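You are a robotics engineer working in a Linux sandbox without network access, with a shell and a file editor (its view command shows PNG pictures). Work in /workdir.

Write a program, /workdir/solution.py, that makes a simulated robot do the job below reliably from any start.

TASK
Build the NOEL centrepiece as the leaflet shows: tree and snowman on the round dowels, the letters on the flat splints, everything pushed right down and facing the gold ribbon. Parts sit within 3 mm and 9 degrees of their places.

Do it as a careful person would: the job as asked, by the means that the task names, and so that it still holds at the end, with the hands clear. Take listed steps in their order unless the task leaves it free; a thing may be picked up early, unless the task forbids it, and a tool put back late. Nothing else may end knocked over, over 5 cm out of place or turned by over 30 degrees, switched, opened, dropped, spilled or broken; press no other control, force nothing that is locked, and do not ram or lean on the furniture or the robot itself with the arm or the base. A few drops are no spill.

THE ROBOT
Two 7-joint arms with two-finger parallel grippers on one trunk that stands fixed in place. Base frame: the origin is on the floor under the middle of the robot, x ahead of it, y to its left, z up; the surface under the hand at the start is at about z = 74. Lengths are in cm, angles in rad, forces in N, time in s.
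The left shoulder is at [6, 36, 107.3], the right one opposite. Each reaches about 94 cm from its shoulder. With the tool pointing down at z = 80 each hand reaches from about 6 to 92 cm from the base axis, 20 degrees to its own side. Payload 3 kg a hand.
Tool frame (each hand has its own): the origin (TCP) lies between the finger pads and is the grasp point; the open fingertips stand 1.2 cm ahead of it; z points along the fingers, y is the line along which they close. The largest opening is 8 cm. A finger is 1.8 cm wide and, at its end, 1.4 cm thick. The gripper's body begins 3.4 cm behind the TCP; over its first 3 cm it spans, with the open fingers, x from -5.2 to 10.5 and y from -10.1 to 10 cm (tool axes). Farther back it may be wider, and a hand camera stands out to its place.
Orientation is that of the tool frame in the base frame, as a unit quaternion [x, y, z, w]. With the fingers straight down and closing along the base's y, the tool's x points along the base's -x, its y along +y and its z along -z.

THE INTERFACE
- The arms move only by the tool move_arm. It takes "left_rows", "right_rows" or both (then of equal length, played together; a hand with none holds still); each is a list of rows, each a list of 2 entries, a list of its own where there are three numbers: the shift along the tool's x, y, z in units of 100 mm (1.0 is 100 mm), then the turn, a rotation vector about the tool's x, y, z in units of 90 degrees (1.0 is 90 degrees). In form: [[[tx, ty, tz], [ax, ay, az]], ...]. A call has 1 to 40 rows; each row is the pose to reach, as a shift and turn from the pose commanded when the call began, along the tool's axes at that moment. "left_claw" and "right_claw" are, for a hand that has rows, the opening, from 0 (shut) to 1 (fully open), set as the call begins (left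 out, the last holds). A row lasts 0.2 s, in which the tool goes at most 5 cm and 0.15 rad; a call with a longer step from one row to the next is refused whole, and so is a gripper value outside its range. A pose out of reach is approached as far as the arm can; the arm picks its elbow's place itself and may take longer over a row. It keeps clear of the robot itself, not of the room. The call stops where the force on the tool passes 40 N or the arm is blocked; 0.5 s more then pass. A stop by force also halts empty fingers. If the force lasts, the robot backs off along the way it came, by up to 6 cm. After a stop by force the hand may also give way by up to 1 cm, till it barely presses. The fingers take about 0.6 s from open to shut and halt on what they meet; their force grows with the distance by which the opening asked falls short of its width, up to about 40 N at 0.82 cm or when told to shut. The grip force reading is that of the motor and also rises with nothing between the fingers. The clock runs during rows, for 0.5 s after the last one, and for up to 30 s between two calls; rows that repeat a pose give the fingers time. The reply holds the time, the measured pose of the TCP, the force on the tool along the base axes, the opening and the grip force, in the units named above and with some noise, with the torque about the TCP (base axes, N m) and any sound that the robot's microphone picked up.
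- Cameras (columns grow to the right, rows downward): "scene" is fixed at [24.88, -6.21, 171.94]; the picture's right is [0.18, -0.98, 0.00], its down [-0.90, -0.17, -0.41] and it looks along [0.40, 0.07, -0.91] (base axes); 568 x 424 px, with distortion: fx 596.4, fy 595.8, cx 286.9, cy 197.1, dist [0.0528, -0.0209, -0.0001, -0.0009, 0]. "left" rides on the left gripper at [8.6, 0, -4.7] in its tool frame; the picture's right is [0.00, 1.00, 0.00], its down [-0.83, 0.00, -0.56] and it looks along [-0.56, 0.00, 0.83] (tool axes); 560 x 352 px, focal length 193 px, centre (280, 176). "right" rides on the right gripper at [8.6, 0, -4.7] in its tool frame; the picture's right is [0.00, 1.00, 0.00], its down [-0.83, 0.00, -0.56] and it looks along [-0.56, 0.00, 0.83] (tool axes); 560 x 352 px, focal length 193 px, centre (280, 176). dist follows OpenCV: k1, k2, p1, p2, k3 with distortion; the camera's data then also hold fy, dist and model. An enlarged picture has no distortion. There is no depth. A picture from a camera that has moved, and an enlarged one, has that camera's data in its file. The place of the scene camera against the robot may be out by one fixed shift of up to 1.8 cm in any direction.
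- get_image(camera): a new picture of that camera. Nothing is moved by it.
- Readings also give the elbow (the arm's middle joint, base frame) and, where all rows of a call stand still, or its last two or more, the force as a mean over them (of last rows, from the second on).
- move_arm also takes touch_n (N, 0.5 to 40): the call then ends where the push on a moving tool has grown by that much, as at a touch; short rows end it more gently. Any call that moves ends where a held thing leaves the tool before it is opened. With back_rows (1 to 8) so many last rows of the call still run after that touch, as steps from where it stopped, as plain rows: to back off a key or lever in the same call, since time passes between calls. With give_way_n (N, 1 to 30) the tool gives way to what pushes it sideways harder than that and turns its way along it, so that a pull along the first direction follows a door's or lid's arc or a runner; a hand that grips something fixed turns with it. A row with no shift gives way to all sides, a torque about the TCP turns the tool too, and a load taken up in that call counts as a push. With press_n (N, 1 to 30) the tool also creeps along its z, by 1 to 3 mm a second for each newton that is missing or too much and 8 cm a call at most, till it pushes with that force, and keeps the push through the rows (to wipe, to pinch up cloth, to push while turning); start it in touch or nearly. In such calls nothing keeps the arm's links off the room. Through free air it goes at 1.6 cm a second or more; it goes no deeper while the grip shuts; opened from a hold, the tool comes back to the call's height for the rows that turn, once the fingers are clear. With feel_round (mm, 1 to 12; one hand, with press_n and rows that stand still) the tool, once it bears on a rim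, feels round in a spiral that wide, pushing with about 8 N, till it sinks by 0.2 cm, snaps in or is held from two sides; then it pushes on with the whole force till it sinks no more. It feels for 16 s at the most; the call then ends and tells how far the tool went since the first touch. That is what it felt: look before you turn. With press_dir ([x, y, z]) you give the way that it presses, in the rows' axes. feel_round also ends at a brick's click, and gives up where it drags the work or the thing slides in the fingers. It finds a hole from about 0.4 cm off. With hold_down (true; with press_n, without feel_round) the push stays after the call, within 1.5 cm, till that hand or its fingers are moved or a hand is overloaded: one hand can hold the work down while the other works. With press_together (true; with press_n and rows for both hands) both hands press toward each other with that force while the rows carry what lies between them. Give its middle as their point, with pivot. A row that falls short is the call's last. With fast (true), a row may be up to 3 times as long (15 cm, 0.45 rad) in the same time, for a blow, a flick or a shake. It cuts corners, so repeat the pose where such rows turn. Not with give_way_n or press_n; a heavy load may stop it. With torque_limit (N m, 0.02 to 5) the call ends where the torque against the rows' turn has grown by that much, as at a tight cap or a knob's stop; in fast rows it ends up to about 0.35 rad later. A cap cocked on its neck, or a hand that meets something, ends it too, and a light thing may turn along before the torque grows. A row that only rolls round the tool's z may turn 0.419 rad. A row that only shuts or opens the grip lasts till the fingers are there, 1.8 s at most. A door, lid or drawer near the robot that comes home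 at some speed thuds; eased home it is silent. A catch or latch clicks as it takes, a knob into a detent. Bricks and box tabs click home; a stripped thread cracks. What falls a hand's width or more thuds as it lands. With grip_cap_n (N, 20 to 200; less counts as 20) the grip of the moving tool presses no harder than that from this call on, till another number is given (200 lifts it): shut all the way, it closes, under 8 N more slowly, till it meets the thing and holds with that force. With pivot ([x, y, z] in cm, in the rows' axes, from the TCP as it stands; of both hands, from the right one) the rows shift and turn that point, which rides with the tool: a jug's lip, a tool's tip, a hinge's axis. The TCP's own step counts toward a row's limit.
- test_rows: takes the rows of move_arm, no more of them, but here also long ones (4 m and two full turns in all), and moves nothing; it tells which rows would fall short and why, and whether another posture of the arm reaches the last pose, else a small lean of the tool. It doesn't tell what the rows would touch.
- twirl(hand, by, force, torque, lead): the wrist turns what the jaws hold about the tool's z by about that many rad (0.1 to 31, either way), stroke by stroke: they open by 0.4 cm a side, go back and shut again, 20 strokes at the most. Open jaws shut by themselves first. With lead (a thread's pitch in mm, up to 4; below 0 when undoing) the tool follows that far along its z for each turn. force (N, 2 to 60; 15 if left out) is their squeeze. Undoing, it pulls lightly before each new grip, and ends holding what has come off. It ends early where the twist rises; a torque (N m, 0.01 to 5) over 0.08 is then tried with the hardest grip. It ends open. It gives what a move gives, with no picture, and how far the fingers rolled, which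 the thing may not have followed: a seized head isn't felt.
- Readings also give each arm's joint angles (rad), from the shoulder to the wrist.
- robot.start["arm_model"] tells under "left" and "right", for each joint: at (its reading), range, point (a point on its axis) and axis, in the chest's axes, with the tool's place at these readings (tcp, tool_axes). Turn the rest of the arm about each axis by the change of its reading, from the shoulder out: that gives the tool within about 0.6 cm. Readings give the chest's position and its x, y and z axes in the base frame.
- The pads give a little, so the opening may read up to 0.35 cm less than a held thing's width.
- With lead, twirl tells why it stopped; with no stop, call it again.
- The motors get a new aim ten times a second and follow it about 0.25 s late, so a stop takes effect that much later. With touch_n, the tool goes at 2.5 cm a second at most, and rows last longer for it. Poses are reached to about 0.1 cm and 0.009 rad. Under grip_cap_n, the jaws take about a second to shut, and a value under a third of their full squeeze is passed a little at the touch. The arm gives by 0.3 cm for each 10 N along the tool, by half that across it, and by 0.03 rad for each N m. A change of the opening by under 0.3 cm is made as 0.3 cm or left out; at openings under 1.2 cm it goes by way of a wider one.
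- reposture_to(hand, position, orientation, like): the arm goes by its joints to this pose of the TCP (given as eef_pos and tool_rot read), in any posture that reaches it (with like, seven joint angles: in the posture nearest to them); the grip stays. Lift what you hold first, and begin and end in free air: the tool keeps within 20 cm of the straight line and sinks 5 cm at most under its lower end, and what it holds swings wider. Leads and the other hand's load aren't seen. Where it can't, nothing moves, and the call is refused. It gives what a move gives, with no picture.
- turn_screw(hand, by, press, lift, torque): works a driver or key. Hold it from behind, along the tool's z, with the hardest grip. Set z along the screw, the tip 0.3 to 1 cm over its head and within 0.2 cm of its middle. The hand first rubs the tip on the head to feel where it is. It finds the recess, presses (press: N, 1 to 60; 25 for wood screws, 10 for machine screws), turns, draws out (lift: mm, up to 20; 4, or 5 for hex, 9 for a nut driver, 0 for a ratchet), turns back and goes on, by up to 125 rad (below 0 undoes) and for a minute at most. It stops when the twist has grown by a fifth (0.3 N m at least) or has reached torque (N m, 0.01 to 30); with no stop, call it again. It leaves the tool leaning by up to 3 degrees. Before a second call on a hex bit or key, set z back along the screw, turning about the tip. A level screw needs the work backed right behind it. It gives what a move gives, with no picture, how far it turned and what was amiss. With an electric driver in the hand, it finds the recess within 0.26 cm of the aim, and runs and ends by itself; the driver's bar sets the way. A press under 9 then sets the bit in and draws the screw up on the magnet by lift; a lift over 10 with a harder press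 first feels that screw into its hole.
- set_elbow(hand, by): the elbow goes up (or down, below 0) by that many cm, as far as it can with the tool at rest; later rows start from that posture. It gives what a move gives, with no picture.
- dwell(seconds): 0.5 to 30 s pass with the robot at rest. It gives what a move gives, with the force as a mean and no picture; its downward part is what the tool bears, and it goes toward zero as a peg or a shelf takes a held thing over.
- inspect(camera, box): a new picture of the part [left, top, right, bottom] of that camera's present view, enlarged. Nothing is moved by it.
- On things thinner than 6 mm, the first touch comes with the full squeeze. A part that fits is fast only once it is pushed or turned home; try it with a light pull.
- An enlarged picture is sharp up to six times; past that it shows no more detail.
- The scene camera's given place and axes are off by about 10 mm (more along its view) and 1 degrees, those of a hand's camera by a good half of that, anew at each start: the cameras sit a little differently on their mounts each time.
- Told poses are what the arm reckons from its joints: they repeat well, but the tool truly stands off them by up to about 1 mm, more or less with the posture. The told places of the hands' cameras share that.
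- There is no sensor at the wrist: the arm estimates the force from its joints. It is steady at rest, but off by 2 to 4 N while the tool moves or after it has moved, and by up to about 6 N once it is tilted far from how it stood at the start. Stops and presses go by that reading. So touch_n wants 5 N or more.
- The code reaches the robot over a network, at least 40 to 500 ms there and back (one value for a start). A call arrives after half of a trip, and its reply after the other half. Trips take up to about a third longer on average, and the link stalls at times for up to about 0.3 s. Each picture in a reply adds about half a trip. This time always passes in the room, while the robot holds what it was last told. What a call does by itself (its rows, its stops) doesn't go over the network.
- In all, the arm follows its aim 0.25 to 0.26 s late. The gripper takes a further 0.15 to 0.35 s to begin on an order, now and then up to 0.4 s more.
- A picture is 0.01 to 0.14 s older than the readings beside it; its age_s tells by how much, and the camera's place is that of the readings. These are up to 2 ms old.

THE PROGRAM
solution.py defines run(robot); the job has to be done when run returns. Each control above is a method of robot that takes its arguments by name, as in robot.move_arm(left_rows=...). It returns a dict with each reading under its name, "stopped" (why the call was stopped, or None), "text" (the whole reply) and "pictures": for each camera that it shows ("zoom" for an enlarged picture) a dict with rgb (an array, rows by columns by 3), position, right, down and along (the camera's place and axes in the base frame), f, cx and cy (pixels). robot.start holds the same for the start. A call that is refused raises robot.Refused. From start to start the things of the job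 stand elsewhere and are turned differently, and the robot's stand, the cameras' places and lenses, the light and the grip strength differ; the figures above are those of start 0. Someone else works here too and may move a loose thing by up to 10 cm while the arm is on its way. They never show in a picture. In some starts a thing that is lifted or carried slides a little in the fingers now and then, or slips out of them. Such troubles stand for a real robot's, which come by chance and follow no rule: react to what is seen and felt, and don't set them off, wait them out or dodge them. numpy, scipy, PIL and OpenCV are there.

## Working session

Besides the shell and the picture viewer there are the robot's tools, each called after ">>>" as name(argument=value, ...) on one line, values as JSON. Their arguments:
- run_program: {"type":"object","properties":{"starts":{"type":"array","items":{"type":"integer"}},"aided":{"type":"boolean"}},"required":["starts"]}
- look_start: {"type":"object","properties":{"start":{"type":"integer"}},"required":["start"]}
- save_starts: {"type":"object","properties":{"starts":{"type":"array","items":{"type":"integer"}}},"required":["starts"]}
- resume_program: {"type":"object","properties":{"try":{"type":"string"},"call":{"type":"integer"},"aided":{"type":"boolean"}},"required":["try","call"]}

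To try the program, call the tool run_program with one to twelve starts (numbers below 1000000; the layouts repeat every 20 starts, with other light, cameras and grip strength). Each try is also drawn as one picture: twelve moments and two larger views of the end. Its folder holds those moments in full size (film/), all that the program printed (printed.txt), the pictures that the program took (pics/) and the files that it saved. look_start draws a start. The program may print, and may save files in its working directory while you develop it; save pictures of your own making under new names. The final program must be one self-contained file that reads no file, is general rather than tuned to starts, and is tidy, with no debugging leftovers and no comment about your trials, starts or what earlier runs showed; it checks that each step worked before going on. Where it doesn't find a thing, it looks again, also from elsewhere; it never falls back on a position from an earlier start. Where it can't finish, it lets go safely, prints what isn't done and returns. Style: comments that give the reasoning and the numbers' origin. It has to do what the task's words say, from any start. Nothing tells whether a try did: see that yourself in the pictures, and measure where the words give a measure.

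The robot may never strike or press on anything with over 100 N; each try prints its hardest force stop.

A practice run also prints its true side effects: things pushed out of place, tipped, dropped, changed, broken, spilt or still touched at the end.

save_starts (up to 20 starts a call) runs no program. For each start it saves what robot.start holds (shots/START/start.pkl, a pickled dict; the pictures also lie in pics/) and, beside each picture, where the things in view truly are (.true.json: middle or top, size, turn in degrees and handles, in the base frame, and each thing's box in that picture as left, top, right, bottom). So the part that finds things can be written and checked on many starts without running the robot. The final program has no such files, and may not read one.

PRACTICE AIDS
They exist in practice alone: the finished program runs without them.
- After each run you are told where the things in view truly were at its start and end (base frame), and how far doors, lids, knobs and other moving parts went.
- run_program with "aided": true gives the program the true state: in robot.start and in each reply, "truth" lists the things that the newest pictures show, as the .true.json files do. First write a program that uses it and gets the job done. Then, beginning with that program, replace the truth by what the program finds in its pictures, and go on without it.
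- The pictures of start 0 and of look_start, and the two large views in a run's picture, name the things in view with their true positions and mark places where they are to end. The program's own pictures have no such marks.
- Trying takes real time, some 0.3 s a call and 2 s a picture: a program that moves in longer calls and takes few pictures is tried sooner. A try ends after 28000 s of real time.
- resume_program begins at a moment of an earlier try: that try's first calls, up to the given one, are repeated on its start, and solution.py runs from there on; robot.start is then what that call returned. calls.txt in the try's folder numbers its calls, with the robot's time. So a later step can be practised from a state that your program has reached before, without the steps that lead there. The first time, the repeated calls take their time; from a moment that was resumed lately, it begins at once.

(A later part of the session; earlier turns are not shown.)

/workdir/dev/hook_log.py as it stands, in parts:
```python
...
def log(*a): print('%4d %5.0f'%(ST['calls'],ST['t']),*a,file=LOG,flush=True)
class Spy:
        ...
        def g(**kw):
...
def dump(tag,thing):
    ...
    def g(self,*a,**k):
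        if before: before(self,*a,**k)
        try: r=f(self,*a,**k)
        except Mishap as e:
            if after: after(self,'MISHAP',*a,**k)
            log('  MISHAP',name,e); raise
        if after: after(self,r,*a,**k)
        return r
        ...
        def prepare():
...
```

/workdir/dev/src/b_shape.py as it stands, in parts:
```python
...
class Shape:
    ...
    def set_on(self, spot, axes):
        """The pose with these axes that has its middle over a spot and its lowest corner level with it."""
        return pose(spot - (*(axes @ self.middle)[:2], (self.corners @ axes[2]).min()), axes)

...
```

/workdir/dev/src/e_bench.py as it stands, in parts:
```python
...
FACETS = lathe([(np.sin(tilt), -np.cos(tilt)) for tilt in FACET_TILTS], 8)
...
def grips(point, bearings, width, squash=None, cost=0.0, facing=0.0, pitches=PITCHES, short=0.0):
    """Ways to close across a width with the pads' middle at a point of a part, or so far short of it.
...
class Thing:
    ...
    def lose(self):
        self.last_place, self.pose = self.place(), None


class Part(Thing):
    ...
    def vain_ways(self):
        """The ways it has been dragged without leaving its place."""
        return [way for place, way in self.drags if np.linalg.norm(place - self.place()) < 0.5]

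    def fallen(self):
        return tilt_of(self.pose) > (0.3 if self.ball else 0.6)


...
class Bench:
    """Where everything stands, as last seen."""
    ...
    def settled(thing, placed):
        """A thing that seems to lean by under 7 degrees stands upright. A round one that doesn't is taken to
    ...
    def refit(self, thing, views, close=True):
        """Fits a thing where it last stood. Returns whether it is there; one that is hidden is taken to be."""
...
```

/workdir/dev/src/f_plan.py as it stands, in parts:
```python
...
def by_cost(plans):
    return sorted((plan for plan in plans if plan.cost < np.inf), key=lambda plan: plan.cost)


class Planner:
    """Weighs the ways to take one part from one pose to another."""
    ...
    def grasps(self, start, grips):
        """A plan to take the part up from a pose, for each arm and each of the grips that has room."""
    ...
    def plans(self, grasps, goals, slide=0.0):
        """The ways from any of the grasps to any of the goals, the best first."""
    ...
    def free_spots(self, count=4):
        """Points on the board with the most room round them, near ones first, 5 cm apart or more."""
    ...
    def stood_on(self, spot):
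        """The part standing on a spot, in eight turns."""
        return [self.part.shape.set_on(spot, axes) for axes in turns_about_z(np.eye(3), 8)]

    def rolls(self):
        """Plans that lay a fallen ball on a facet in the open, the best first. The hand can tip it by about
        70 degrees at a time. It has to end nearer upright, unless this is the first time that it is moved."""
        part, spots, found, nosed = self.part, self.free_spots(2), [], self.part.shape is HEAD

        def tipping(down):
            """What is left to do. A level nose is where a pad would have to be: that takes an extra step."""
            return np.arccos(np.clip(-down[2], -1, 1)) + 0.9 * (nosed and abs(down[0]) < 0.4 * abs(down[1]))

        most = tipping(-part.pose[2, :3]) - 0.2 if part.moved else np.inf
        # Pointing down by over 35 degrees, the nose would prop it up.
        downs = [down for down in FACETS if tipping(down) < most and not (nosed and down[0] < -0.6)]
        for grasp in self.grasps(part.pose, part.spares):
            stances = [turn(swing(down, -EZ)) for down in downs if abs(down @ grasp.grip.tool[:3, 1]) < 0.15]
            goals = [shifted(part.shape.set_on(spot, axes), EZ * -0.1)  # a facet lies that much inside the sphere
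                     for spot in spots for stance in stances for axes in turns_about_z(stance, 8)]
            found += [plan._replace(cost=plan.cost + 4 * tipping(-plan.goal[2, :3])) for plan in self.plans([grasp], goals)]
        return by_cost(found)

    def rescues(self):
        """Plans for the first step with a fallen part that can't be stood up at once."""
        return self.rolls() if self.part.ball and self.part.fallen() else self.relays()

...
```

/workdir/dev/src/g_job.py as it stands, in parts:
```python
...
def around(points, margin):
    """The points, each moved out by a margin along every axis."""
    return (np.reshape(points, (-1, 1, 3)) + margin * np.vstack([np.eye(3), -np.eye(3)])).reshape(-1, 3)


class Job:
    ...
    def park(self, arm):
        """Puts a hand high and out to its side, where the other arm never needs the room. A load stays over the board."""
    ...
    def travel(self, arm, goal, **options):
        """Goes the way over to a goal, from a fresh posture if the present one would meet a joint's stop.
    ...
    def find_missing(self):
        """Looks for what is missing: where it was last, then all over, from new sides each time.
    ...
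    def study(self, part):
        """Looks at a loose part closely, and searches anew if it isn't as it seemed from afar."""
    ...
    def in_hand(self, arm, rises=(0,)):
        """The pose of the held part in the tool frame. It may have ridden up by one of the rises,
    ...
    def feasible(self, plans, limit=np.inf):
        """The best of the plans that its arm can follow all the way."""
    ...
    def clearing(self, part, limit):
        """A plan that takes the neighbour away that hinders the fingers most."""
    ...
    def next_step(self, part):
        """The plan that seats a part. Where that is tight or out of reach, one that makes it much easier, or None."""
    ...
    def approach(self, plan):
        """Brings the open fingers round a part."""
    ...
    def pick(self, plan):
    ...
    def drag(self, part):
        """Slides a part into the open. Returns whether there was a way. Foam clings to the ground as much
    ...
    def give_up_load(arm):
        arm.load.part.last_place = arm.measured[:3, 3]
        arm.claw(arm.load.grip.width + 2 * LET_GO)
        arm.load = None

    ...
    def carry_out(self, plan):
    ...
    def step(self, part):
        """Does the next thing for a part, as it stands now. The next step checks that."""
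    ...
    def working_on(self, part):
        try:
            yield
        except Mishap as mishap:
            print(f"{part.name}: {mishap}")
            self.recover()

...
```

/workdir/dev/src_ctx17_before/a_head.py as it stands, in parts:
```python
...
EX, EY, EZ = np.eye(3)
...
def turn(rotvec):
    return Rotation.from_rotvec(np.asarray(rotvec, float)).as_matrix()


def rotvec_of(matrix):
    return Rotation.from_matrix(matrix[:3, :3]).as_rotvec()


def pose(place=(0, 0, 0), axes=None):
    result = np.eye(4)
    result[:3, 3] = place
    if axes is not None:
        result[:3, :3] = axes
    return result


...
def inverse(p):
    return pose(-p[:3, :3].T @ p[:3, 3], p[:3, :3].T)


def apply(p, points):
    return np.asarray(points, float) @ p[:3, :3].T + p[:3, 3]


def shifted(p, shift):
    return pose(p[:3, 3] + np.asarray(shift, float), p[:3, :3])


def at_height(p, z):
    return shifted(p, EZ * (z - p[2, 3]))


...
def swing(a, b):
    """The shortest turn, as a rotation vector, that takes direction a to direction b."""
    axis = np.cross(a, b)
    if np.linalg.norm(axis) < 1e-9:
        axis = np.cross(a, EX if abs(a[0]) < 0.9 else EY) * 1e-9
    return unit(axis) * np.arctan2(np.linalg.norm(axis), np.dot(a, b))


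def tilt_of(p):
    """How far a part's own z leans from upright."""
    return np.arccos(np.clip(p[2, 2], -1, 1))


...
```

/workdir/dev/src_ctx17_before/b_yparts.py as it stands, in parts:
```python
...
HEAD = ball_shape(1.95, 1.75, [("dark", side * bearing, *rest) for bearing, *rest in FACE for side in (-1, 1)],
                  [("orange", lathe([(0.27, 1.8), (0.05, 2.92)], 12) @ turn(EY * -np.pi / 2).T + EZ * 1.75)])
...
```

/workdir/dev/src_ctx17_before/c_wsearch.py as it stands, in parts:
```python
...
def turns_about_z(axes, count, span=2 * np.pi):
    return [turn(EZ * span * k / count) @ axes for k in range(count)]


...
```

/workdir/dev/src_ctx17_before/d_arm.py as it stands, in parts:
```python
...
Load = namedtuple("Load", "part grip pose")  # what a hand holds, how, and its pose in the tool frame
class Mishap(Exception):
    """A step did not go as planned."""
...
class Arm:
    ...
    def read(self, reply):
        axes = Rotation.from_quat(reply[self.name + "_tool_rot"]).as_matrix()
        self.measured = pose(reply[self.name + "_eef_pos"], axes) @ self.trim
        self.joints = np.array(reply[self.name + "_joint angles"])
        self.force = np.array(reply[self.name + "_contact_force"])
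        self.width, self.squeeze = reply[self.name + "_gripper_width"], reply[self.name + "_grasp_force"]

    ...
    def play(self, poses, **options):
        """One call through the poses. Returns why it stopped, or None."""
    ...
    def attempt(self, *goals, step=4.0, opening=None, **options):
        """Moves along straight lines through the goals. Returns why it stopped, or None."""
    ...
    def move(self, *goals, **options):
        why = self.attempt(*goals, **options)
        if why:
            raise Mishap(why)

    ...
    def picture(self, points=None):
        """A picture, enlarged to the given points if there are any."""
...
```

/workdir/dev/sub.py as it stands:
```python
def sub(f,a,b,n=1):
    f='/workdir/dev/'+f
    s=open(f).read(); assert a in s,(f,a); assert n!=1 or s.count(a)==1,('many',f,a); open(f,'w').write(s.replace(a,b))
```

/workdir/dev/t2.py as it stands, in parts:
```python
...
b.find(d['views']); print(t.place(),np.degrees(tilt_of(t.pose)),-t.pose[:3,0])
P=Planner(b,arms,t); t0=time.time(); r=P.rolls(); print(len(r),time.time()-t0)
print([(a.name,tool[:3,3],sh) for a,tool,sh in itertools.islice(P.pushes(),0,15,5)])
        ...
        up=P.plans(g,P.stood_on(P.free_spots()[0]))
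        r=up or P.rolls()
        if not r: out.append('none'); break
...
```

```bash
cd /workdir/dev; cat > e.py <<'E'
import re
s=open('src/f_plan.py').read()
a=s.index('    def rolls(self):'); b=s.index('    def rescues(self):')
s=s[:a]+'''    def tipping(self, down):
        """How far a ball with this direction down has yet to be tipped. A level nose
        is where a pad would have to be for that, which takes an extra step."""
        return np.arccos(np.clip(-down[2], -1, 1)) + 0.9 * (self.part.shape is HEAD and abs(down[0]) < 0.4 * abs(down[1]))

    def tips(self, start, gain, spots):
        """Plans that lay a ball on its foot or on a facet, nearer upright by the gain at least, the best first."""
        part, found = self.part, []
        # Pointing down by over 35 degrees, the nose would prop it up.
        downs = [down for down in (-EZ, *FACETS) if self.tipping(down) < self.tipping(-start[2, :3]) - gain
                 and not (part.shape is HEAD and down[0] < -0.6)]
        for grasp in self.grasps(start, [grip for grip in part.spares if abs(start[2] @ grip.tool[:, 1]) < 0.3]):
            for down in (down for down in downs if abs(down @ grasp.grip.tool[:3, 1]) < 0.15):
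                goals = [shifted(part.shape.set_on(spot, axes), EZ * -0.1 * (down[2] > -1))  # a facet lies inside the sphere
                         for spot in spots for axes in turns_about_z(turn(swing(down, -EZ)), 8)]
                found += [plan._replace(cost=plan.cost + 4 * self.tipping(down)) for plan in self.plans([grasp], goals)]
        return by_cost(found)

    def rolls(self):
        """Plans that lay a fallen ball in the open so that it can be tipped further there: the hand manages
        about 70 degrees at a time. Those that gain nothing by themselves come last."""
        spots, leads_on = self.free_spots(), {}
        for plan in self.tips(self.part.pose, -0.2 if self.part.moved else -np.inf, spots):
            key = plan.goal.tobytes()
            if key not in leads_on:
                leads_on[key] = bool(self.tips(plan.goal, 0.2, spots[:2]))
            if leads_on[key]:
                yield plan

'''+s[b:]
open('src/f_plan.py','w').write(s)
E
python3 e.py; sed -i 's/r=P.rolls(); print(len(r)/r=list(P.rolls()); print(len(r)/; s/r=up or P.rolls()/r=up or list(itertools.islice(P.rolls(),1))/' t2.py;  timeout 560 python3 t2.py
```

```text
[53.905 -2.616 76.741] 139.96151911459734 [-0.292  0.956  0.   ]
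0 0.19637131690979004
[('right', array([54.039, -7.022, 76.755]), array([0. , 3.5, 0. ])), ('right', array([54.039, -7.022, 76.755]), array([0. , 2.5, 0. ])), ('left', array([54.039,  0.978, 76.491]), array([-0. , -2.5,  0. ]))]
[59.854 -3.022 74.836]
the head tilt 39 nose 0.6 ['0(c1.5 l9/29)'] 1s
the head tilt 39 nose 0.4 ['0(c2.6 l39/0)'] 1s
the head tilt 39 nose 0.0 ['39(c2.6 l12/26)', '0(c1.6 l27/12)'] 3s
the head tilt 39 nose -0.4 ['0(c2.0 l23/15)'] 1s
the head tilt 64 nose 0.9 ['0(c3.9 l28/36)'] 1s
the head tilt 64 nose 0.6 ['39(c2.7 l33/8)', '0(c1.6 l23/15)'] 3s
the head tilt 64 nose 0.0 ['64(c3.6 l12/39)', '39(c1.2 l3/20)', '0(c1.6 l23/15)'] 6s
the head tilt 90 nose 1.0 ['39(c2.2 l14/36)', '0(c1.5 l27/12)'] 5s
the head tilt 90 nose 0.7 ['64(c3.0 l6/43)', '39(c1.4 l18/6)', '0(c2.0 l27/12)'] 9s
the head tilt 90 nose 0.0 ['89(c5.0 l5/5)', '64(c2.2 l35/14)', '39(c1.1 l4/20)', '0(c1.3 l23/15)'] 9s
the head tilt 116 nose 0.9 ['64(c1.9 l26/25)', '39(c1.4 l18/6)', '0(c1.6 l23/15)'] 8s
the head tilt 116 nose 0.6 ['64(c3.1 l40/11)', '39(c1.1 l4/20)', '0(c1.3 l23/15)'] 7s
the head tilt 116 nose 0.0 ['90(c2.8 l27/22)', '64(c1.2 l14/11)', '39(c1.2 l18/6)', '0(c1.9 l23/15)'] 11s
the head tilt 141 nose 0.6 ['89(c1.7 l21/29)', '39(c2.9 l14/36)', '0(c1.5 l27/12)'] 9s
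the head tilt 141 nose 0.4 ['90(c3.3 l35/14)', '64(c1.9 l0/25)', '39(c1.3 l18/6)', '0(c1.7 l23/15)'] 10s
the head tilt 141 nose 0.0 ['116(c3.6 l12/39)', '64(c3.0 l25/26)', '39(c1.9 l10/35)', '0(c1.8 l8/29)'] 11s
the head tilt 141 nose -0.4 ['141(c3.2 l11/41)', '90(c1.9 l20/30)', '39(c2.8 l0/50)', '0(c1.2 l23/15)'] 22s
the head tilt 180 nose 0.0 ['141(c1.4 l14/24)', '116(c2.2 l9/34)', '64(c2.8 l25/26)', '39(c2.5 l12/33)', '0(c1.8 l8/29)'] 15s
```

```bash
cd /workdir/dev; cat > e.py <<'E'
from sub import sub
sub('src/f_plan.py','plan.cost + 4 * self.tipping(down)','plan.cost + 8 * self.tipping(down)')
sub('src/f_plan.py','leads_on[key] = bool(self.tips(plan.goal, 0.2, spots[:2]))','leads_on[key] = tilt_of(plan.goal) < 0.1 or bool(self.tips(plan.goal, 0.2, spots[:2]))')
sub('src/f_plan.py','''about 70 degrees at a time. Those that gain nothing by themselves come last."""''','''about 70 degrees at a time. Only to get it into the open in the first place may it lose by that."""''')
E
python3 e.py
cat > hook_expa.py <<'E'
# ---- dev hook: closings on the head, then forced falls
START=int(os.getcwd().split('start')[-1]); RNG=np.random.default_rng(START); DATA=[]
def setclaw(arm,o,cap,n): arm.play([arm.aim]*n,**{arm.name+'_claw':float(o/8)},grip_cap_n=cap)
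def stand_up(job,part):
    t0,n=ST['t'],0
    while n<10:
        n+=1
        with job.working_on(part):
            if not job.find_missing(): log('LOST'); return False
            job.study(part)
            if not part.fallen():
                if n>1: log('STOOD UP in',n-1,'steps'); print('stood up in',n-1)
                return True
            log('TILT %.0f nose %.2f'%(np.degrees(tilt_of(part.pose)),-part.pose[2,0]))
            plan=job.next_step(part)
            if not plan:
                plan=job.clearing(part,np.inf)
                if not (plan and part.vain_ways()) and job.drag(part): continue
            if not plan: raise Mishap('no room')
            log('GOAL tilt %.0f'%np.degrees(tilt_of(plan.goal)))
            job.carry_out(plan)
    print('NOT stood up'); log('NOT STOOD UP'); return False
def series(job,part,count):
    b=job.bench; P=Planner(b,job.arms,part); w=part.grips[0].width
    gs=[g for g in P.grasps(part.pose,[g for g in part.grips if g.cost<1 and g.tool[2,2]<-0.9]) if g.opening>w+1.3]
    gs=[g for g in gs if g.cost<gs[0].cost+1.3]; RNG.shuffle(order:=np.arange(len(gs)))
    plan=job.feasible([gs[k] for k in order]); arm,grip=plan.arm,plan.grip
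    job.approach(plan); base=arm.aim; c0=part.shape.pieces[0].middle
    pic=lambda: [arm.picture(around(apply(part.pose,part.shape.corners),0.8))]
    if not b.refit(part,pic()): raise Mishap('moved')
    for k in range(count):
        v,r=RNG.integers(5),RNG.integers(3); yaw=RNG.uniform(-.09,.09); off=RNG.normal(0,.05,2)
        c=apply(part.pose,c0)
        if np.linalg.norm((c-apply(base,EZ*.3))[:2])>1.2: return
        tool=pose((c[0]+off[0],c[1]+off[1],apply(base,EZ*.3)[2]),turn(EZ*yaw)@base[:3,:3])@pose(EZ*-.3)
        arm.move(tool,step=.3,opening=w+(0.6 if v==4 else 1.4),grip_cap_n=200)
        if v==4: arm.play([arm.aim]*3)
        before=inverse(arm.measured)@part.pose
        if v==2: setclaw(arm,w-.1,200,5)
        cmd=w-(0.5 if v==3 else 1.0)
        setclaw(arm,cmd,20 if v==1 else 200,11)
        wd,N=arm.width,arm.squeeze; stood=part.pose
        arm.load=Load(part,grip,before); part.lose(); row=dict(v=v,r=r,w=wd,N=N,bear=np.degrees(np.arctan2(grip.tool[0,1],grip.tool[1,1])),lean=np.degrees(np.arccos(-base[2,2]*.99999)),before=apply(before,c0)-EZ*.3,yaw=np.degrees(rotvec_of(before@grip.tool))[2]); DATA.append(row)
        try: held=job.in_hand(arm)
        except Mishap:
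            log('TRIAL',row,'OUT'); row['out']=1; setclaw(arm,w+1.4,200,6); arm.load=None; raise
        row['held']=apply(held,c0)-EZ*.3; row['rot']=np.degrees(rotvec_of(held@grip.tool))
        if r==2: setclaw(arm,w-.15,200,5)
        setclaw(arm,w+.6,20 if r==1 else 200,9)
        part.pose,arm.load=at_height(Bench.settled(part,arm.measured@held),stood[2,3]),None; was=part.pose
        if not b.refit(part,pic()): log('TRIAL',row,'GONE'); row['gone']=1; raise Mishap('gone')
        row['after']=(apply(part.pose,c0)-apply(was,c0))@arm.measured[:3,:3]
        part.pose=at_height(Bench.settled(part,part.pose),stood[2,3])
        log('TRIAL',row)
def work(job):
    T0=time.time(); job.prepare(); b=job.bench; part=b.parts[8]
    while len(DATA)<80 and time.time()-T0<950:
        if not stand_up(job,part): break
        with job.working_on(part):
            series(job,part,14); a=job.active; a.move(shifted(a.aim,EZ*3),step=.8)
        pickle.dump(DATA,open('expa.pkl','wb'))
    print(len(DATA),'closings')
    while time.time()-T0<1150 and stand_up(job,part):
        with job.working_on(part):
            P=Planner(b,job.arms,part); plan=job.feasible(P.plans(P.grasps(part.pose,part.grips),P.stood_on(P.free_spots()[0])))
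            job.pick(plan); a=plan.arm; g=shifted(plan.goal@plan.grip.tool,EZ*10); job.travel(a,g)
            a.attempt(pose(g[:3,3],g[:3,:3]@turn(EY*RNG.choice([-.5,.5]))),step=1); a.attempt(shifted(a.aim,EZ*-4))
            log('FORCED DROP'); job.give_up_load(a); part.moved=False
        if not stand_up(job,part): break
        part=b.parts[7 if part is b.parts[8] and START%2 else 8]
    for a in job.arms: job.park(a)
Job.work=work
E
./build.sh hook_log.py hook_expa.py
```

```text
(no output)
```

>>> run_program(starts=[119,117,111,103,105,94,112,100])

```text
start 119: the program crashed; ended at 1346 s after 996 calls; force stops 0; side effects: none; picture: runs/061_start119/film.png
truly, at the start (base frame, cm): round bamboo dowel middle [54.1, 28.9, 80.4], turned -90.0 degrees; round bamboo dowel middle [54.3, 25.1, 80.4], turned -90.0 degrees; flat bamboo splint middle [34.3, 29.2, 76.5], turned -90.0 degrees; largest green tree tier middle [45.8, 19.0, 75.9], turned -90.0 degrees; large green tree tier middle [39.4, 34.0, 75.9], turned 70.0 degrees; small green tree tier middle [27.8, 28.3, 75.6], turned 137.0 degrees; smallest green tree tier middle [37.7, 21.4, 75.9], turned -124.0 degrees; gold tree star middle [54.2, 17.0, 77.1], turned -90.0 degrees; snowman body middle [52.2, -11.5, 77.1], turned 28.0 degrees; snowman head middle [59.0, -34.7, 76.6], turned 33.0 degrees; black snowman hat middle [31.6, -30.2, 75.9], turned 177.0 degrees; red letter n middle [41.3, -31.1, 78.0], turned -134.0 degrees; red letter o middle [36.1, -23.3, 78.0], turned 174.0 degrees; red letter e middle [32.1, -36.3, 78.0], turned -104.0 degrees; red letter l middle [42.3, -21.7, 78.0], turned 126.0 degrees; centrepiece leaflet middle [72.4, -6.3, 87.3], turned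 -87.0 degrees
truly, at the end (base frame, cm): round bamboo dowel middle [54.1, 28.9, 80.4], turned -90.0 degrees; round bamboo dowel middle [54.3, 25.1, 80.4], turned -90.0 degrees; flat bamboo splint middle [34.3, 29.2, 76.5], turned -90.0 degrees; largest green tree tier middle [45.8, 19.0, 75.9], turned -90.0 degrees; large green tree tier middle [39.4, 34.0, 75.9], turned 70.0 degrees; small green tree tier middle [27.8, 28.3, 75.6], turned 137.0 degrees; smallest green tree tier middle [37.7, 21.4, 75.9], turned -124.0 degrees; gold tree star middle [54.2, 17.0, 77.1], turned -90.0 degrees; snowman body middle [52.2, -11.5, 77.1], turned 28.0 degrees; snowman head middle [46.5, -32.4, 76.6], turned -27.0 degrees; black snowman hat middle [31.6, -30.2, 75.9], turned 177.0 degrees; red letter n middle [41.3, -31.1, 78.0], turned -134.0 degrees; red letter o middle [36.1, -23.3, 78.0], turned 174.0 degrees; red letter e middle [31.3, -34.6, 78.0], turned -118.0 degrees; red letter l middle [42.3, -21.7, 78.0], turned 126.0 degrees; white foam plinth middle [40.8, 0.0, 76.3], turned -90.0 degrees
the head: gone
stood up in 2
the head: gone
the head: gone
Traceback (most recent call last):
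  File "solution.py", line 2499, in run
    job.work()
    ~~~~~~~~^^
  File "solution.py", line 2562, in work
    series(job,part,14); a=job.active; a.move(shifted(a.aim,EZ*3),step=.8)
    ~~~~~~^^^^^^^^^^^^^
  File "solution.py", line 2529, in series
    plan=job.feasible([gs[k] for k in order]); arm,grip=plan.arm,plan.grip
                                                        ^^^^^^^^
AttributeError: 'NoneType' object has no attribute 'arm'

start 117: the program ran to its end; ended at 2370 s after 1741 calls; force stops 1, the hardest at 40 N; side effects: none; picture: runs/061_start117/film.png
truly, at the start (base frame, cm): round bamboo dowel middle [59.1, 28.9, 80.4], turned -90.0 degrees; round bamboo dowel middle [59.1, 25.0, 80.4], turned -90.0 degrees; flat bamboo splint middle [39.3, 31.8, 76.5], turned -90.0 degrees; flat bamboo splint middle [39.3, 29.2, 76.5], turned -90.0 degrees; flat bamboo splint middle [39.3, 26.6, 76.5], turned -90.0 degrees; flat bamboo splint middle [39.3, 24.0, 76.5], turned -90.0 degrees; largest green tree tier middle [50.8, 19.0, 75.9], turned -90.0 degrees; large green tree tier middle [54.2, 26.0, 75.9], turned 86.0 degrees; small green tree tier middle [33.2, 32.3, 75.7], turned -131.0 degrees; smallest green tree tier middle [42.8, 18.8, 75.9], turned -90.0 degrees; gold tree star middle [46.0, 24.7, 77.1], turned -171.0 degrees; snowman body middle [71.9, -30.0, 76.2], turned -129.0 degrees; snowman head middle [58.7, -24.5, 76.6], turned -90.0 degrees; black snowman hat middle [62.6, -36.6, 75.9], turned 79.0 degrees; red letter n middle [46.9, -34.8, 78.0], turned 30.0 degrees; red letter o middle [38.1, -21.7, 78.0], turned -13.0 degrees
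truly, at the end (base frame, cm): round bamboo dowel middle [59.1, 28.9, 80.4], turned -90.0 degrees; round bamboo dowel middle [59.2, 25.0, 80.3], turned -90.0 degrees; flat bamboo splint middle [39.3, 31.8, 76.5], turned -90.0 degrees; flat bamboo splint middle [39.3, 29.2, 76.5], turned -90.0 degrees; flat bamboo splint middle [39.3, 26.6, 76.5], turned -90.0 degrees; flat bamboo splint middle [39.3, 24.0, 76.5], turned -90.0 degrees; largest green tree tier middle [50.8, 19.0, 75.9], turned -90.0 degrees; large green tree tier middle [54.2, 26.0, 75.9], turned 86.0 degrees; small green tree tier middle [33.2, 32.3, 75.7], turned -131.0 degrees; smallest green tree tier middle [42.8, 18.8, 75.9], turned -90.0 degrees; gold tree star middle [46.0, 24.7, 77.1], turned -171.0 degrees; snowman body middle [59.9, -8.0, 77.3], turned 114.0 degrees; snowman head middle [58.9, -18.0, 76.6], turned -1.0 degrees; black snowman hat middle [62.6, -36.6, 75.9], turned 79.0 degrees; red letter n middle [46.9, -34.8, 78.0], turned 30.0 degrees; red letter o middle [38.1, -21.7, 78.0], turned -13.0 degrees
the head: it can't be made out in the hand
89 closings
the head: stopped in row 4 (right hand): the force on the tool changed by as much as was asked; the commanded pose now lies on the row's line, as far along as the tool got
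stood up in 5
the body: the arm fell short
NOT stood up

start 111: the program crashed; ended at 157 s after 114 calls; force stops 0; side effects: none; picture: runs/061_start111/film.png
truly, at the start (base frame, cm): round bamboo dowel middle [59.1, 28.9, 80.4], turned -90.0 degrees; round bamboo dowel middle [59.3, 25.1, 80.4], turned -90.0 degrees; flat bamboo splint middle [39.3, 31.8, 76.5], turned -90.0 degrees; flat bamboo splint middle [39.3, 29.2, 76.5], turned -90.0 degrees; flat bamboo splint middle [39.3, 26.6, 76.5], turned -90.0 degrees; flat bamboo splint middle [39.3, 24.0, 76.5], turned -90.0 degrees; largest green tree tier middle [50.8, 19.0, 75.9], turned -90.0 degrees; large green tree tier middle [34.9, 16.2, 75.9], turned 63.0 degrees; small green tree tier middle [62.8, 33.5, 75.9], turned -44.0 degrees; smallest green tree tier middle [47.0, 24.6, 75.9], turned 89.0 degrees; gold tree star middle [59.2, 17.0, 77.1], turned -90.0 degrees; snowman body middle [57.9, -12.0, 77.1], turned 65.0 degrees; snowman head middle [59.4, -25.1, 76.6], turned -146.0 degrees; black snowman hat middle [60.7, -31.1, 75.9], turned -90.0 degrees; red letter n middle [49.8, -29.4, 78.0], turned -90.0 degrees; red letter o middle [45.2, -21.0, 78.0], turned -26.0 degrees
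truly, at the end (base frame, cm): round bamboo dowel middle [59.1, 28.9, 80.4], turned -90.0 degrees; round bamboo dowel middle [59.3, 25.1, 80.4], turned -90.0 degrees; largest green tree tier middle [50.8, 19.0, 75.9], turned -90.0 degrees; large green tree tier middle [34.9, 16.2, 75.9], turned 63.0 degrees; small green tree tier middle [62.8, 33.5, 75.9], turned -44.0 degrees; smallest green tree tier middle [47.0, 24.6, 75.9], turned 89.0 degrees; gold tree star middle [59.2, 17.0, 77.1], turned -90.0 degrees; snowman body middle [57.9, -12.0, 77.1], turned 65.0 degrees; snowman head middle [59.4, -25.1, 76.6], turned -146.0 degrees; black snowman hat middle [60.7, -31.1, 75.9], turned -90.0 degrees; red letter n middle [49.8, -29.4, 78.0], turned -90.0 degrees; red letter o middle [45.2, -21.0, 78.0], turned -26.0 degrees; red letter e middle [45.7, -29.1, 78.0], turned -98.0 degrees; red letter l middle [52.6, -21.7, 78.0], turned 15.0 degrees; centrepiece leaflet middle [76.7, -7.1, 87.3], turned -95.0 degrees; white foam plinth middle [45.8, 0.0, 76.3], turned -90.0 degrees
Traceback (most recent call last):
  File "solution.py", line 2499, in run
    job.work()
    ~~~~~~~~^^
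  File "solution.py", line 2562, in work
    series(job,part,14); a=job.active; a.move(shifted(a.aim,EZ*3),step=.8)
    ~~~~~~^^^^^^^^^^^^^
  File "solution.py", line 2529, in series
    plan=job.feasible([gs[k] for k in order]); arm,grip=plan.arm,plan.grip
                                                        ^^^^^^^^
AttributeError: 'NoneType' object has no attribute 'arm'

start 103: the program crashed; ended at 144 s after 112 calls; force stops 0; side effects: none; picture: runs/061_start103/film.png
truly, at the start (base frame, cm): round bamboo dowel middle [74.1, 33.9, 80.4], turned -90.0 degrees; round bamboo dowel middle [74.3, 30.1, 80.4], turned -90.0 degrees; largest green tree tier middle [65.8, 24.0, 75.9], turned -90.0 degrees; large green tree tier middle [77.1, 40.0, 75.9], turned 179.0 degrees; small green tree tier middle [49.9, 31.8, 75.9], turned 159.0 degrees; smallest green tree tier middle [57.5, 25.7, 75.9], turned -25.0 degrees; gold tree star middle [74.2, 22.0, 77.1], turned -90.0 degrees; snowman body middle [75.4, -7.6, 77.1], turned 138.0 degrees; snowman head middle [56.0, -22.4, 76.6], turned 146.0 degrees; black snowman hat middle [70.5, -27.1, 75.9], turned -113.0 degrees; red letter n middle [64.8, -24.4, 78.0], turned -90.0 degrees; red letter o middle [56.3, -15.4, 78.0], turned -90.0 degrees; red letter e middle [58.9, -31.8, 78.0], turned -113.0 degrees; red letter l middle [62.9, -18.6, 78.0], turned 155.0 degrees; white foam plinth middle [60.8, 5.0, 76.3], turned -90.0 degrees; centrepiece work board middle [63.8, 5.0, 75.6], turned -90.0 degrees
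truly, at the end (base frame, cm): round bamboo dowel middle [74.1, 33.9, 80.4], turned -90.0 degrees; round bamboo dowel middle [74.3, 30.1, 80.4], turned -90.0 degrees; largest green tree tier middle [65.8, 24.0, 75.9], turned -90.0 degrees; large green tree tier middle [77.1, 40.0, 75.9], turned 179.0 degrees; small green tree tier middle [49.9, 31.8, 75.9], turned 159.0 degrees; smallest green tree tier middle [57.5, 25.7, 75.9], turned -25.0 degrees; gold tree star middle [74.2, 22.0, 77.1], turned -90.0 degrees; snowman body middle [75.4, -7.6, 77.1], turned 138.0 degrees; snowman head middle [56.0, -22.4, 76.6], turned 146.0 degrees; black snowman hat middle [70.5, -27.1, 75.9], turned -113.0 degrees; red letter n middle [64.8, -24.4, 78.0], turned -90.0 degrees; red letter o middle [56.3, -15.4, 78.0], turned -90.0 degrees; red letter e middle [58.9, -31.8, 78.0], turned -113.0 degrees; red letter l middle [62.9, -18.6, 78.0], turned 155.0 degrees; white foam plinth middle [60.8, 5.0, 76.3], turned -90.0 degrees; centrepiece work board middle [63.8, 5.0, 75.6], turned -90.0 degrees
Traceback (most recent call last):
  File "solution.py", line 2499, in run
    job.work()
    ~~~~~~~~^^
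  File "solution.py", line 2562, in work
    series(job,part,14); a=job.active; a.move(shifted(a.aim,EZ*3),step=.8)
    ~~~~~~^^^^^^^^^^^^^
  File "solution.py", line 2529, in series
    plan=job.feasible([gs[k] for k in order]); arm,grip=plan.arm,plan.grip
                                                        ^^^^^^^^
AttributeError: 'NoneType' object has no attribute 'arm'

start 105: the program ran to its end; ended at 2641 s after 1699 calls; force stops 0; side effects: none; picture: runs/061_start105/film.png
truly, at the start (base frame, cm): round bamboo dowel middle [54.1, 28.9, 80.4], turned -90.0 degrees; round bamboo dowel middle [54.1, 25.0, 80.4], turned -90.0 degrees; largest green tree tier middle [45.8, 19.0, 75.9], turned -90.0 degrees; large green tree tier middle [55.8, 39.1, 75.6], turned -83.0 degrees; small green tree tier middle [36.5, 38.5, 75.8], turned -12.0 degrees; smallest green tree tier middle [37.5, 20.4, 75.9], turned 84.0 degrees; gold tree star middle [54.2, 17.0, 77.1], turned -90.0 degrees; snowman body middle [54.0, -11.1, 77.1], turned 20.0 degrees; snowman head middle [53.9, -35.3, 76.6], turned 39.0 degrees; black snowman hat middle [45.7, -35.3, 75.9], turned -113.0 degrees; red letter n middle [44.8, -29.3, 78.0], turned -90.0 degrees; red letter o middle [36.3, -20.3, 78.0], turned -90.0 degrees; red letter e middle [39.8, -35.9, 78.0], turned -83.0 degrees; red letter l middle [42.8, -21.4, 78.0], turned -121.0 degrees; centrepiece leaflet middle [71.4, 4.7, 87.3], turned -92.0 degrees; centrepiece work board middle [43.8, 0.0, 75.6], turned -90.0 degrees
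truly, at the end (base frame, cm): round bamboo dowel middle [54.1, 28.9, 80.4], turned -90.0 degrees; round bamboo dowel middle [54.1, 25.0, 80.4], turned -90.0 degrees; largest green tree tier middle [45.8, 19.0, 75.9], turned -90.0 degrees; large green tree tier middle [55.8, 39.1, 75.6], turned -83.0 degrees; small green tree tier middle [36.5, 38.5, 75.8], turned -12.0 degrees; smallest green tree tier middle [37.5, 20.4, 75.9], turned 84.0 degrees; gold tree star middle [54.2, 17.0, 77.1], turned -90.0 degrees; snowman body middle [53.9, -18.0, 77.1], turned 44.0 degrees; snowman head middle [54.9, -27.9, 76.6], turned -135.0 degrees; black snowman hat middle [45.7, -35.3, 75.9], turned -113.0 degrees; red letter n middle [44.8, -29.3, 78.0], turned -90.0 degrees; red letter o middle [36.3, -20.3, 78.0], turned -90.0 degrees; red letter e middle [39.8, -35.9, 78.0], turned -83.0 degrees; red letter l middle [42.8, -21.4, 78.0], turned -121.0 degrees
90 closings
stood up in 5
stood up in 5
the head: something has been moved
stood up in 2

start 94: the program crashed; ended at 184 s after 116 calls; force stops 0; side effects: none; picture: runs/061_start94/film.png
truly, at the start (base frame, cm): round bamboo dowel middle [59.1, 23.9, 80.4], turned -90.0 degrees; round bamboo dowel middle [59.3, 20.1, 80.4], turned -90.0 degrees; largest green tree tier middle [50.8, 14.0, 75.9], turned -90.0 degrees; large green tree tier middle [51.3, 29.8, 75.9], turned -5.0 degrees; small green tree tier middle [34.9, 33.9, 75.6], turned 168.0 degrees; smallest green tree tier middle [43.0, 17.1, 75.9], turned 124.0 degrees; gold tree star middle [59.2, 12.0, 77.1], turned -90.0 degrees; snowman body middle [56.9, -20.4, 77.1], turned 35.0 degrees; snowman head middle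 [55.5, -30.5, 76.6], turned 100.0 degrees; black snowman hat middle [57.0, -40.7, 75.9], turned 121.0 degrees; red letter n middle [56.6, -35.5, 78.0], turned -6.0 degrees; red letter o middle [40.9, -23.6, 78.0], turned -177.0 degrees; red letter e middle [41.6, -36.7, 78.0], turned 56.0 degrees; red letter l middle [48.0, -26.2, 78.0], turned -43.0 degrees; centrepiece leaflet middle [78.9, -9.6, 87.3], turned -78.0 degrees; white foam plinth middle [45.8, -5.0, 76.3], turned -90.0 degrees
truly, at the end (base frame, cm): round bamboo dowel middle [59.1, 23.9, 80.4], turned -90.0 degrees; round bamboo dowel middle [59.3, 20.1, 80.4], turned -90.0 degrees; largest green tree tier middle [50.8, 14.0, 75.9], turned -90.0 degrees; large green tree tier middle [51.3, 29.8, 75.9], turned -5.0 degrees; small green tree tier middle [34.9, 33.9, 75.6], turned 168.0 degrees; smallest green tree tier middle [43.0, 17.1, 75.9], turned 124.0 degrees; gold tree star middle [59.2, 12.0, 77.1], turned -90.0 degrees; snowman body middle [56.9, -20.4, 77.1], turned 35.0 degrees; snowman head middle [55.5, -30.5, 76.6], turned 100.0 degrees; black snowman hat middle [57.0, -40.7, 75.9], turned 121.0 degrees; red letter n middle [56.6, -35.5, 78.0], turned -6.0 degrees; red letter o middle [40.9, -23.6, 78.0], turned -177.0 degrees; red letter e middle [41.6, -36.7, 78.0], turned 56.0 degrees; red letter l middle [48.0, -26.2, 78.0], turned -43.0 degrees; white foam plinth middle [45.8, -5.0, 76.3], turned -90.0 degrees; centrepiece work board middle [48.8, -5.0, 75.6], turned -90.0 degrees
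Traceback (most recent call last):
  File "solution.py", line 2499, in run
    job.work()
    ~~~~~~~~^^
  File "solution.py", line 2562, in work
    series(job,part,14); a=job.active; a.move(shifted(a.aim,EZ*3),step=.8)
    ~~~~~~^^^^^^^^^^^^^
  File "solution.py", line 2529, in series
    plan=job.feasible([gs[k] for k in order]); arm,grip=plan.arm,plan.grip
                                                        ^^^^^^^^
AttributeError: 'NoneType' object has no attribute 'arm'

start 112: the program crashed; ended at 1055 s after 772 calls; force stops 0; side effects: none; picture: runs/061_start112/film.png
truly, at the start (base frame, cm): round bamboo dowel middle [64.1, 33.9, 80.4], turned -90.0 degrees; round bamboo dowel middle [64.1, 30.0, 80.4], turned -90.0 degrees; largest green tree tier middle [55.8, 24.0, 75.9], turned -90.0 degrees; large green tree tier middle [50.0, 30.6, 75.9], turned 171.0 degrees; small green tree tier middle [64.1, 41.1, 75.9], turned 153.0 degrees; smallest green tree tier middle [47.8, 23.8, 75.9], turned -90.0 degrees; gold tree star middle [64.2, 22.0, 77.1], turned -90.0 degrees; snowman body middle [62.3, -8.5, 77.1], turned 4.0 degrees; snowman head middle [51.0, -30.8, 76.6], turned -79.0 degrees; black snowman hat middle [67.6, -27.3, 75.9], turned -20.0 degrees; red letter n middle [53.4, -22.8, 78.0], turned 71.0 degrees; red letter o middle [43.1, -15.9, 78.0], turned 149.0 degrees; red letter e middle [42.2, -31.3, 78.0], turned 168.0 degrees; red letter l middle [53.4, -16.3, 78.0], turned -123.0 degrees; white foam plinth middle [50.8, 5.0, 76.3], turned -90.0 degrees; centrepiece leaflet middle [84.0, 3.6, 87.3], turned -96.0 degrees
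truly, at the end (base frame, cm): round bamboo dowel middle [64.1, 33.9, 80.4], turned -90.0 degrees; round bamboo dowel middle [64.1, 30.0, 80.4], turned -90.0 degrees; largest green tree tier middle [55.8, 24.0, 75.9], turned -90.0 degrees; large green tree tier middle [50.0, 30.6, 75.9], turned 171.0 degrees; small green tree tier middle [64.1, 41.1, 75.9], turned 153.0 degrees; smallest green tree tier middle [47.8, 23.8, 75.9], turned -90.0 degrees; gold tree star middle [64.2, 22.0, 77.1], turned -90.0 degrees; snowman body middle [62.3, -8.5, 77.1], turned 4.0 degrees; snowman head middle [44.8, -30.3, 76.6], turned -88.0 degrees; black snowman hat middle [67.6, -27.3, 75.9], turned -20.0 degrees; red letter n middle [53.4, -22.8, 78.0], turned 71.0 degrees; red letter o middle [43.1, -15.9, 78.0], turned 149.0 degrees; red letter e middle [41.2, -32.0, 78.0], turned 165.0 degrees; red letter l middle [53.4, -16.3, 78.0], turned -123.0 degrees; white foam plinth middle [50.8, 5.0, 76.3], turned -90.0 degrees; centrepiece work board middle [53.8, 5.0, 75.6], turned -90.0 degrees
81 closings
Traceback (most recent call last):
  File "solution.py", line 2499, in run
    job.work()
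    ~~~~~~~~^^
  File "solution.py", line 2568, in work
    job.pick(plan); a=plan.arm; g=shifted(plan.goal@plan.grip.tool,EZ*10); job.travel(a,g)
    ~~~~~~~~^^^^^^
  File "solution.py", line 2430, in g
    try: r=f(self,*a,**k)
           ~^^^^^^^^^^^^^
  File "solution.py", line 2429, in g
    if before: before(self,*a,**k)
               ~~~~~~^^^^^^^^^^^^^
  File "solution.py", line 2451, in <lambda>
    wrapm(Job,'pick',None,lambda s,p: log('PICK',say(p),'q',p.arm.joints))
                                                 ~~~^^^
  File "solution.py", line 2442, in say
    g=p.grip.tool; y,l=yaw_and_lean(p.goal@g); y0,l0=yaw_and_lean(p.start@g)
      ^^^^^^
AttributeError: 'NoneType' object has no attribute 'grip'

start 100: the program ran to its end; ended at 2412 s after 1850 calls; force stops 1, the hardest at 40 N; side effects: none; picture: runs/061_start100/film.png
truly, at the start (base frame, cm): round bamboo dowel middle [74.1, 23.9, 80.4], turned -90.0 degrees; round bamboo dowel middle [74.3, 20.1, 80.4], turned -90.0 degrees; flat bamboo splint middle [54.3, 26.8, 76.5], turned -90.0 degrees; flat bamboo splint middle [54.3, 24.2, 76.5], turned -90.0 degrees; flat bamboo splint middle [54.3, 21.6, 76.5], turned -90.0 degrees; flat bamboo splint middle [54.3, 19.0, 76.5], turned -90.0 degrees; largest green tree tier middle [65.8, 14.0, 75.9], turned -90.0 degrees; large green tree tier middle [48.1, 20.3, 75.7], turned 165.0 degrees; small green tree tier middle [68.3, 23.6, 75.9], turned 31.0 degrees; smallest green tree tier middle [60.3, 19.5, 75.9], turned -107.0 degrees; gold tree star middle [74.2, 12.0, 77.1], turned -90.0 degrees; snowman body middle [74.2, -21.5, 77.1], turned -90.0 degrees; snowman head middle [67.8, -34.7, 76.6], turned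 95.0 degrees; black snowman hat middle [63.3, -42.0, 75.9], turned 147.0 degrees; red letter n middle [60.4, -30.0, 78.0], turned 110.0 degrees; red letter o middle [56.3, -25.4, 78.0], turned -90.0 degrees
truly, at the end (base frame, cm): round bamboo dowel middle [74.1, 23.9, 80.4], turned -90.0 degrees; round bamboo dowel middle [74.2, 20.0, 80.3], turned -90.0 degrees; largest green tree tier middle [65.8, 14.0, 75.9], turned -90.0 degrees; large green tree tier middle [48.1, 20.3, 75.7], turned 165.0 degrees; small green tree tier middle [68.3, 23.6, 75.9], turned 31.0 degrees; smallest green tree tier middle [60.3, 19.5, 75.9], turned -107.0 degrees; gold tree star middle [74.2, 12.0, 77.1], turned -90.0 degrees; snowman body middle [74.2, -21.5, 77.1], turned -90.0 degrees; snowman head middle [70.8, -37.1, 76.6], turned 0.0 degrees; black snowman hat middle [63.3, -42.0, 75.9], turned 147.0 degrees; red letter n middle [60.4, -30.0, 78.0], turned 110.0 degrees; red letter o middle [56.3, -25.3, 78.0], turned -90.0 degrees; red letter e middle [55.2, -33.6, 78.0], turned 61.0 degrees; red letter l middle [68.7, -27.1, 78.0], turned -161.0 degrees
91 closings
stood up in 2
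stood up in 1
stood up in 3
stood up in 1
stood up in 1
the head: it can't be made out in the hand
stood up in 3
```

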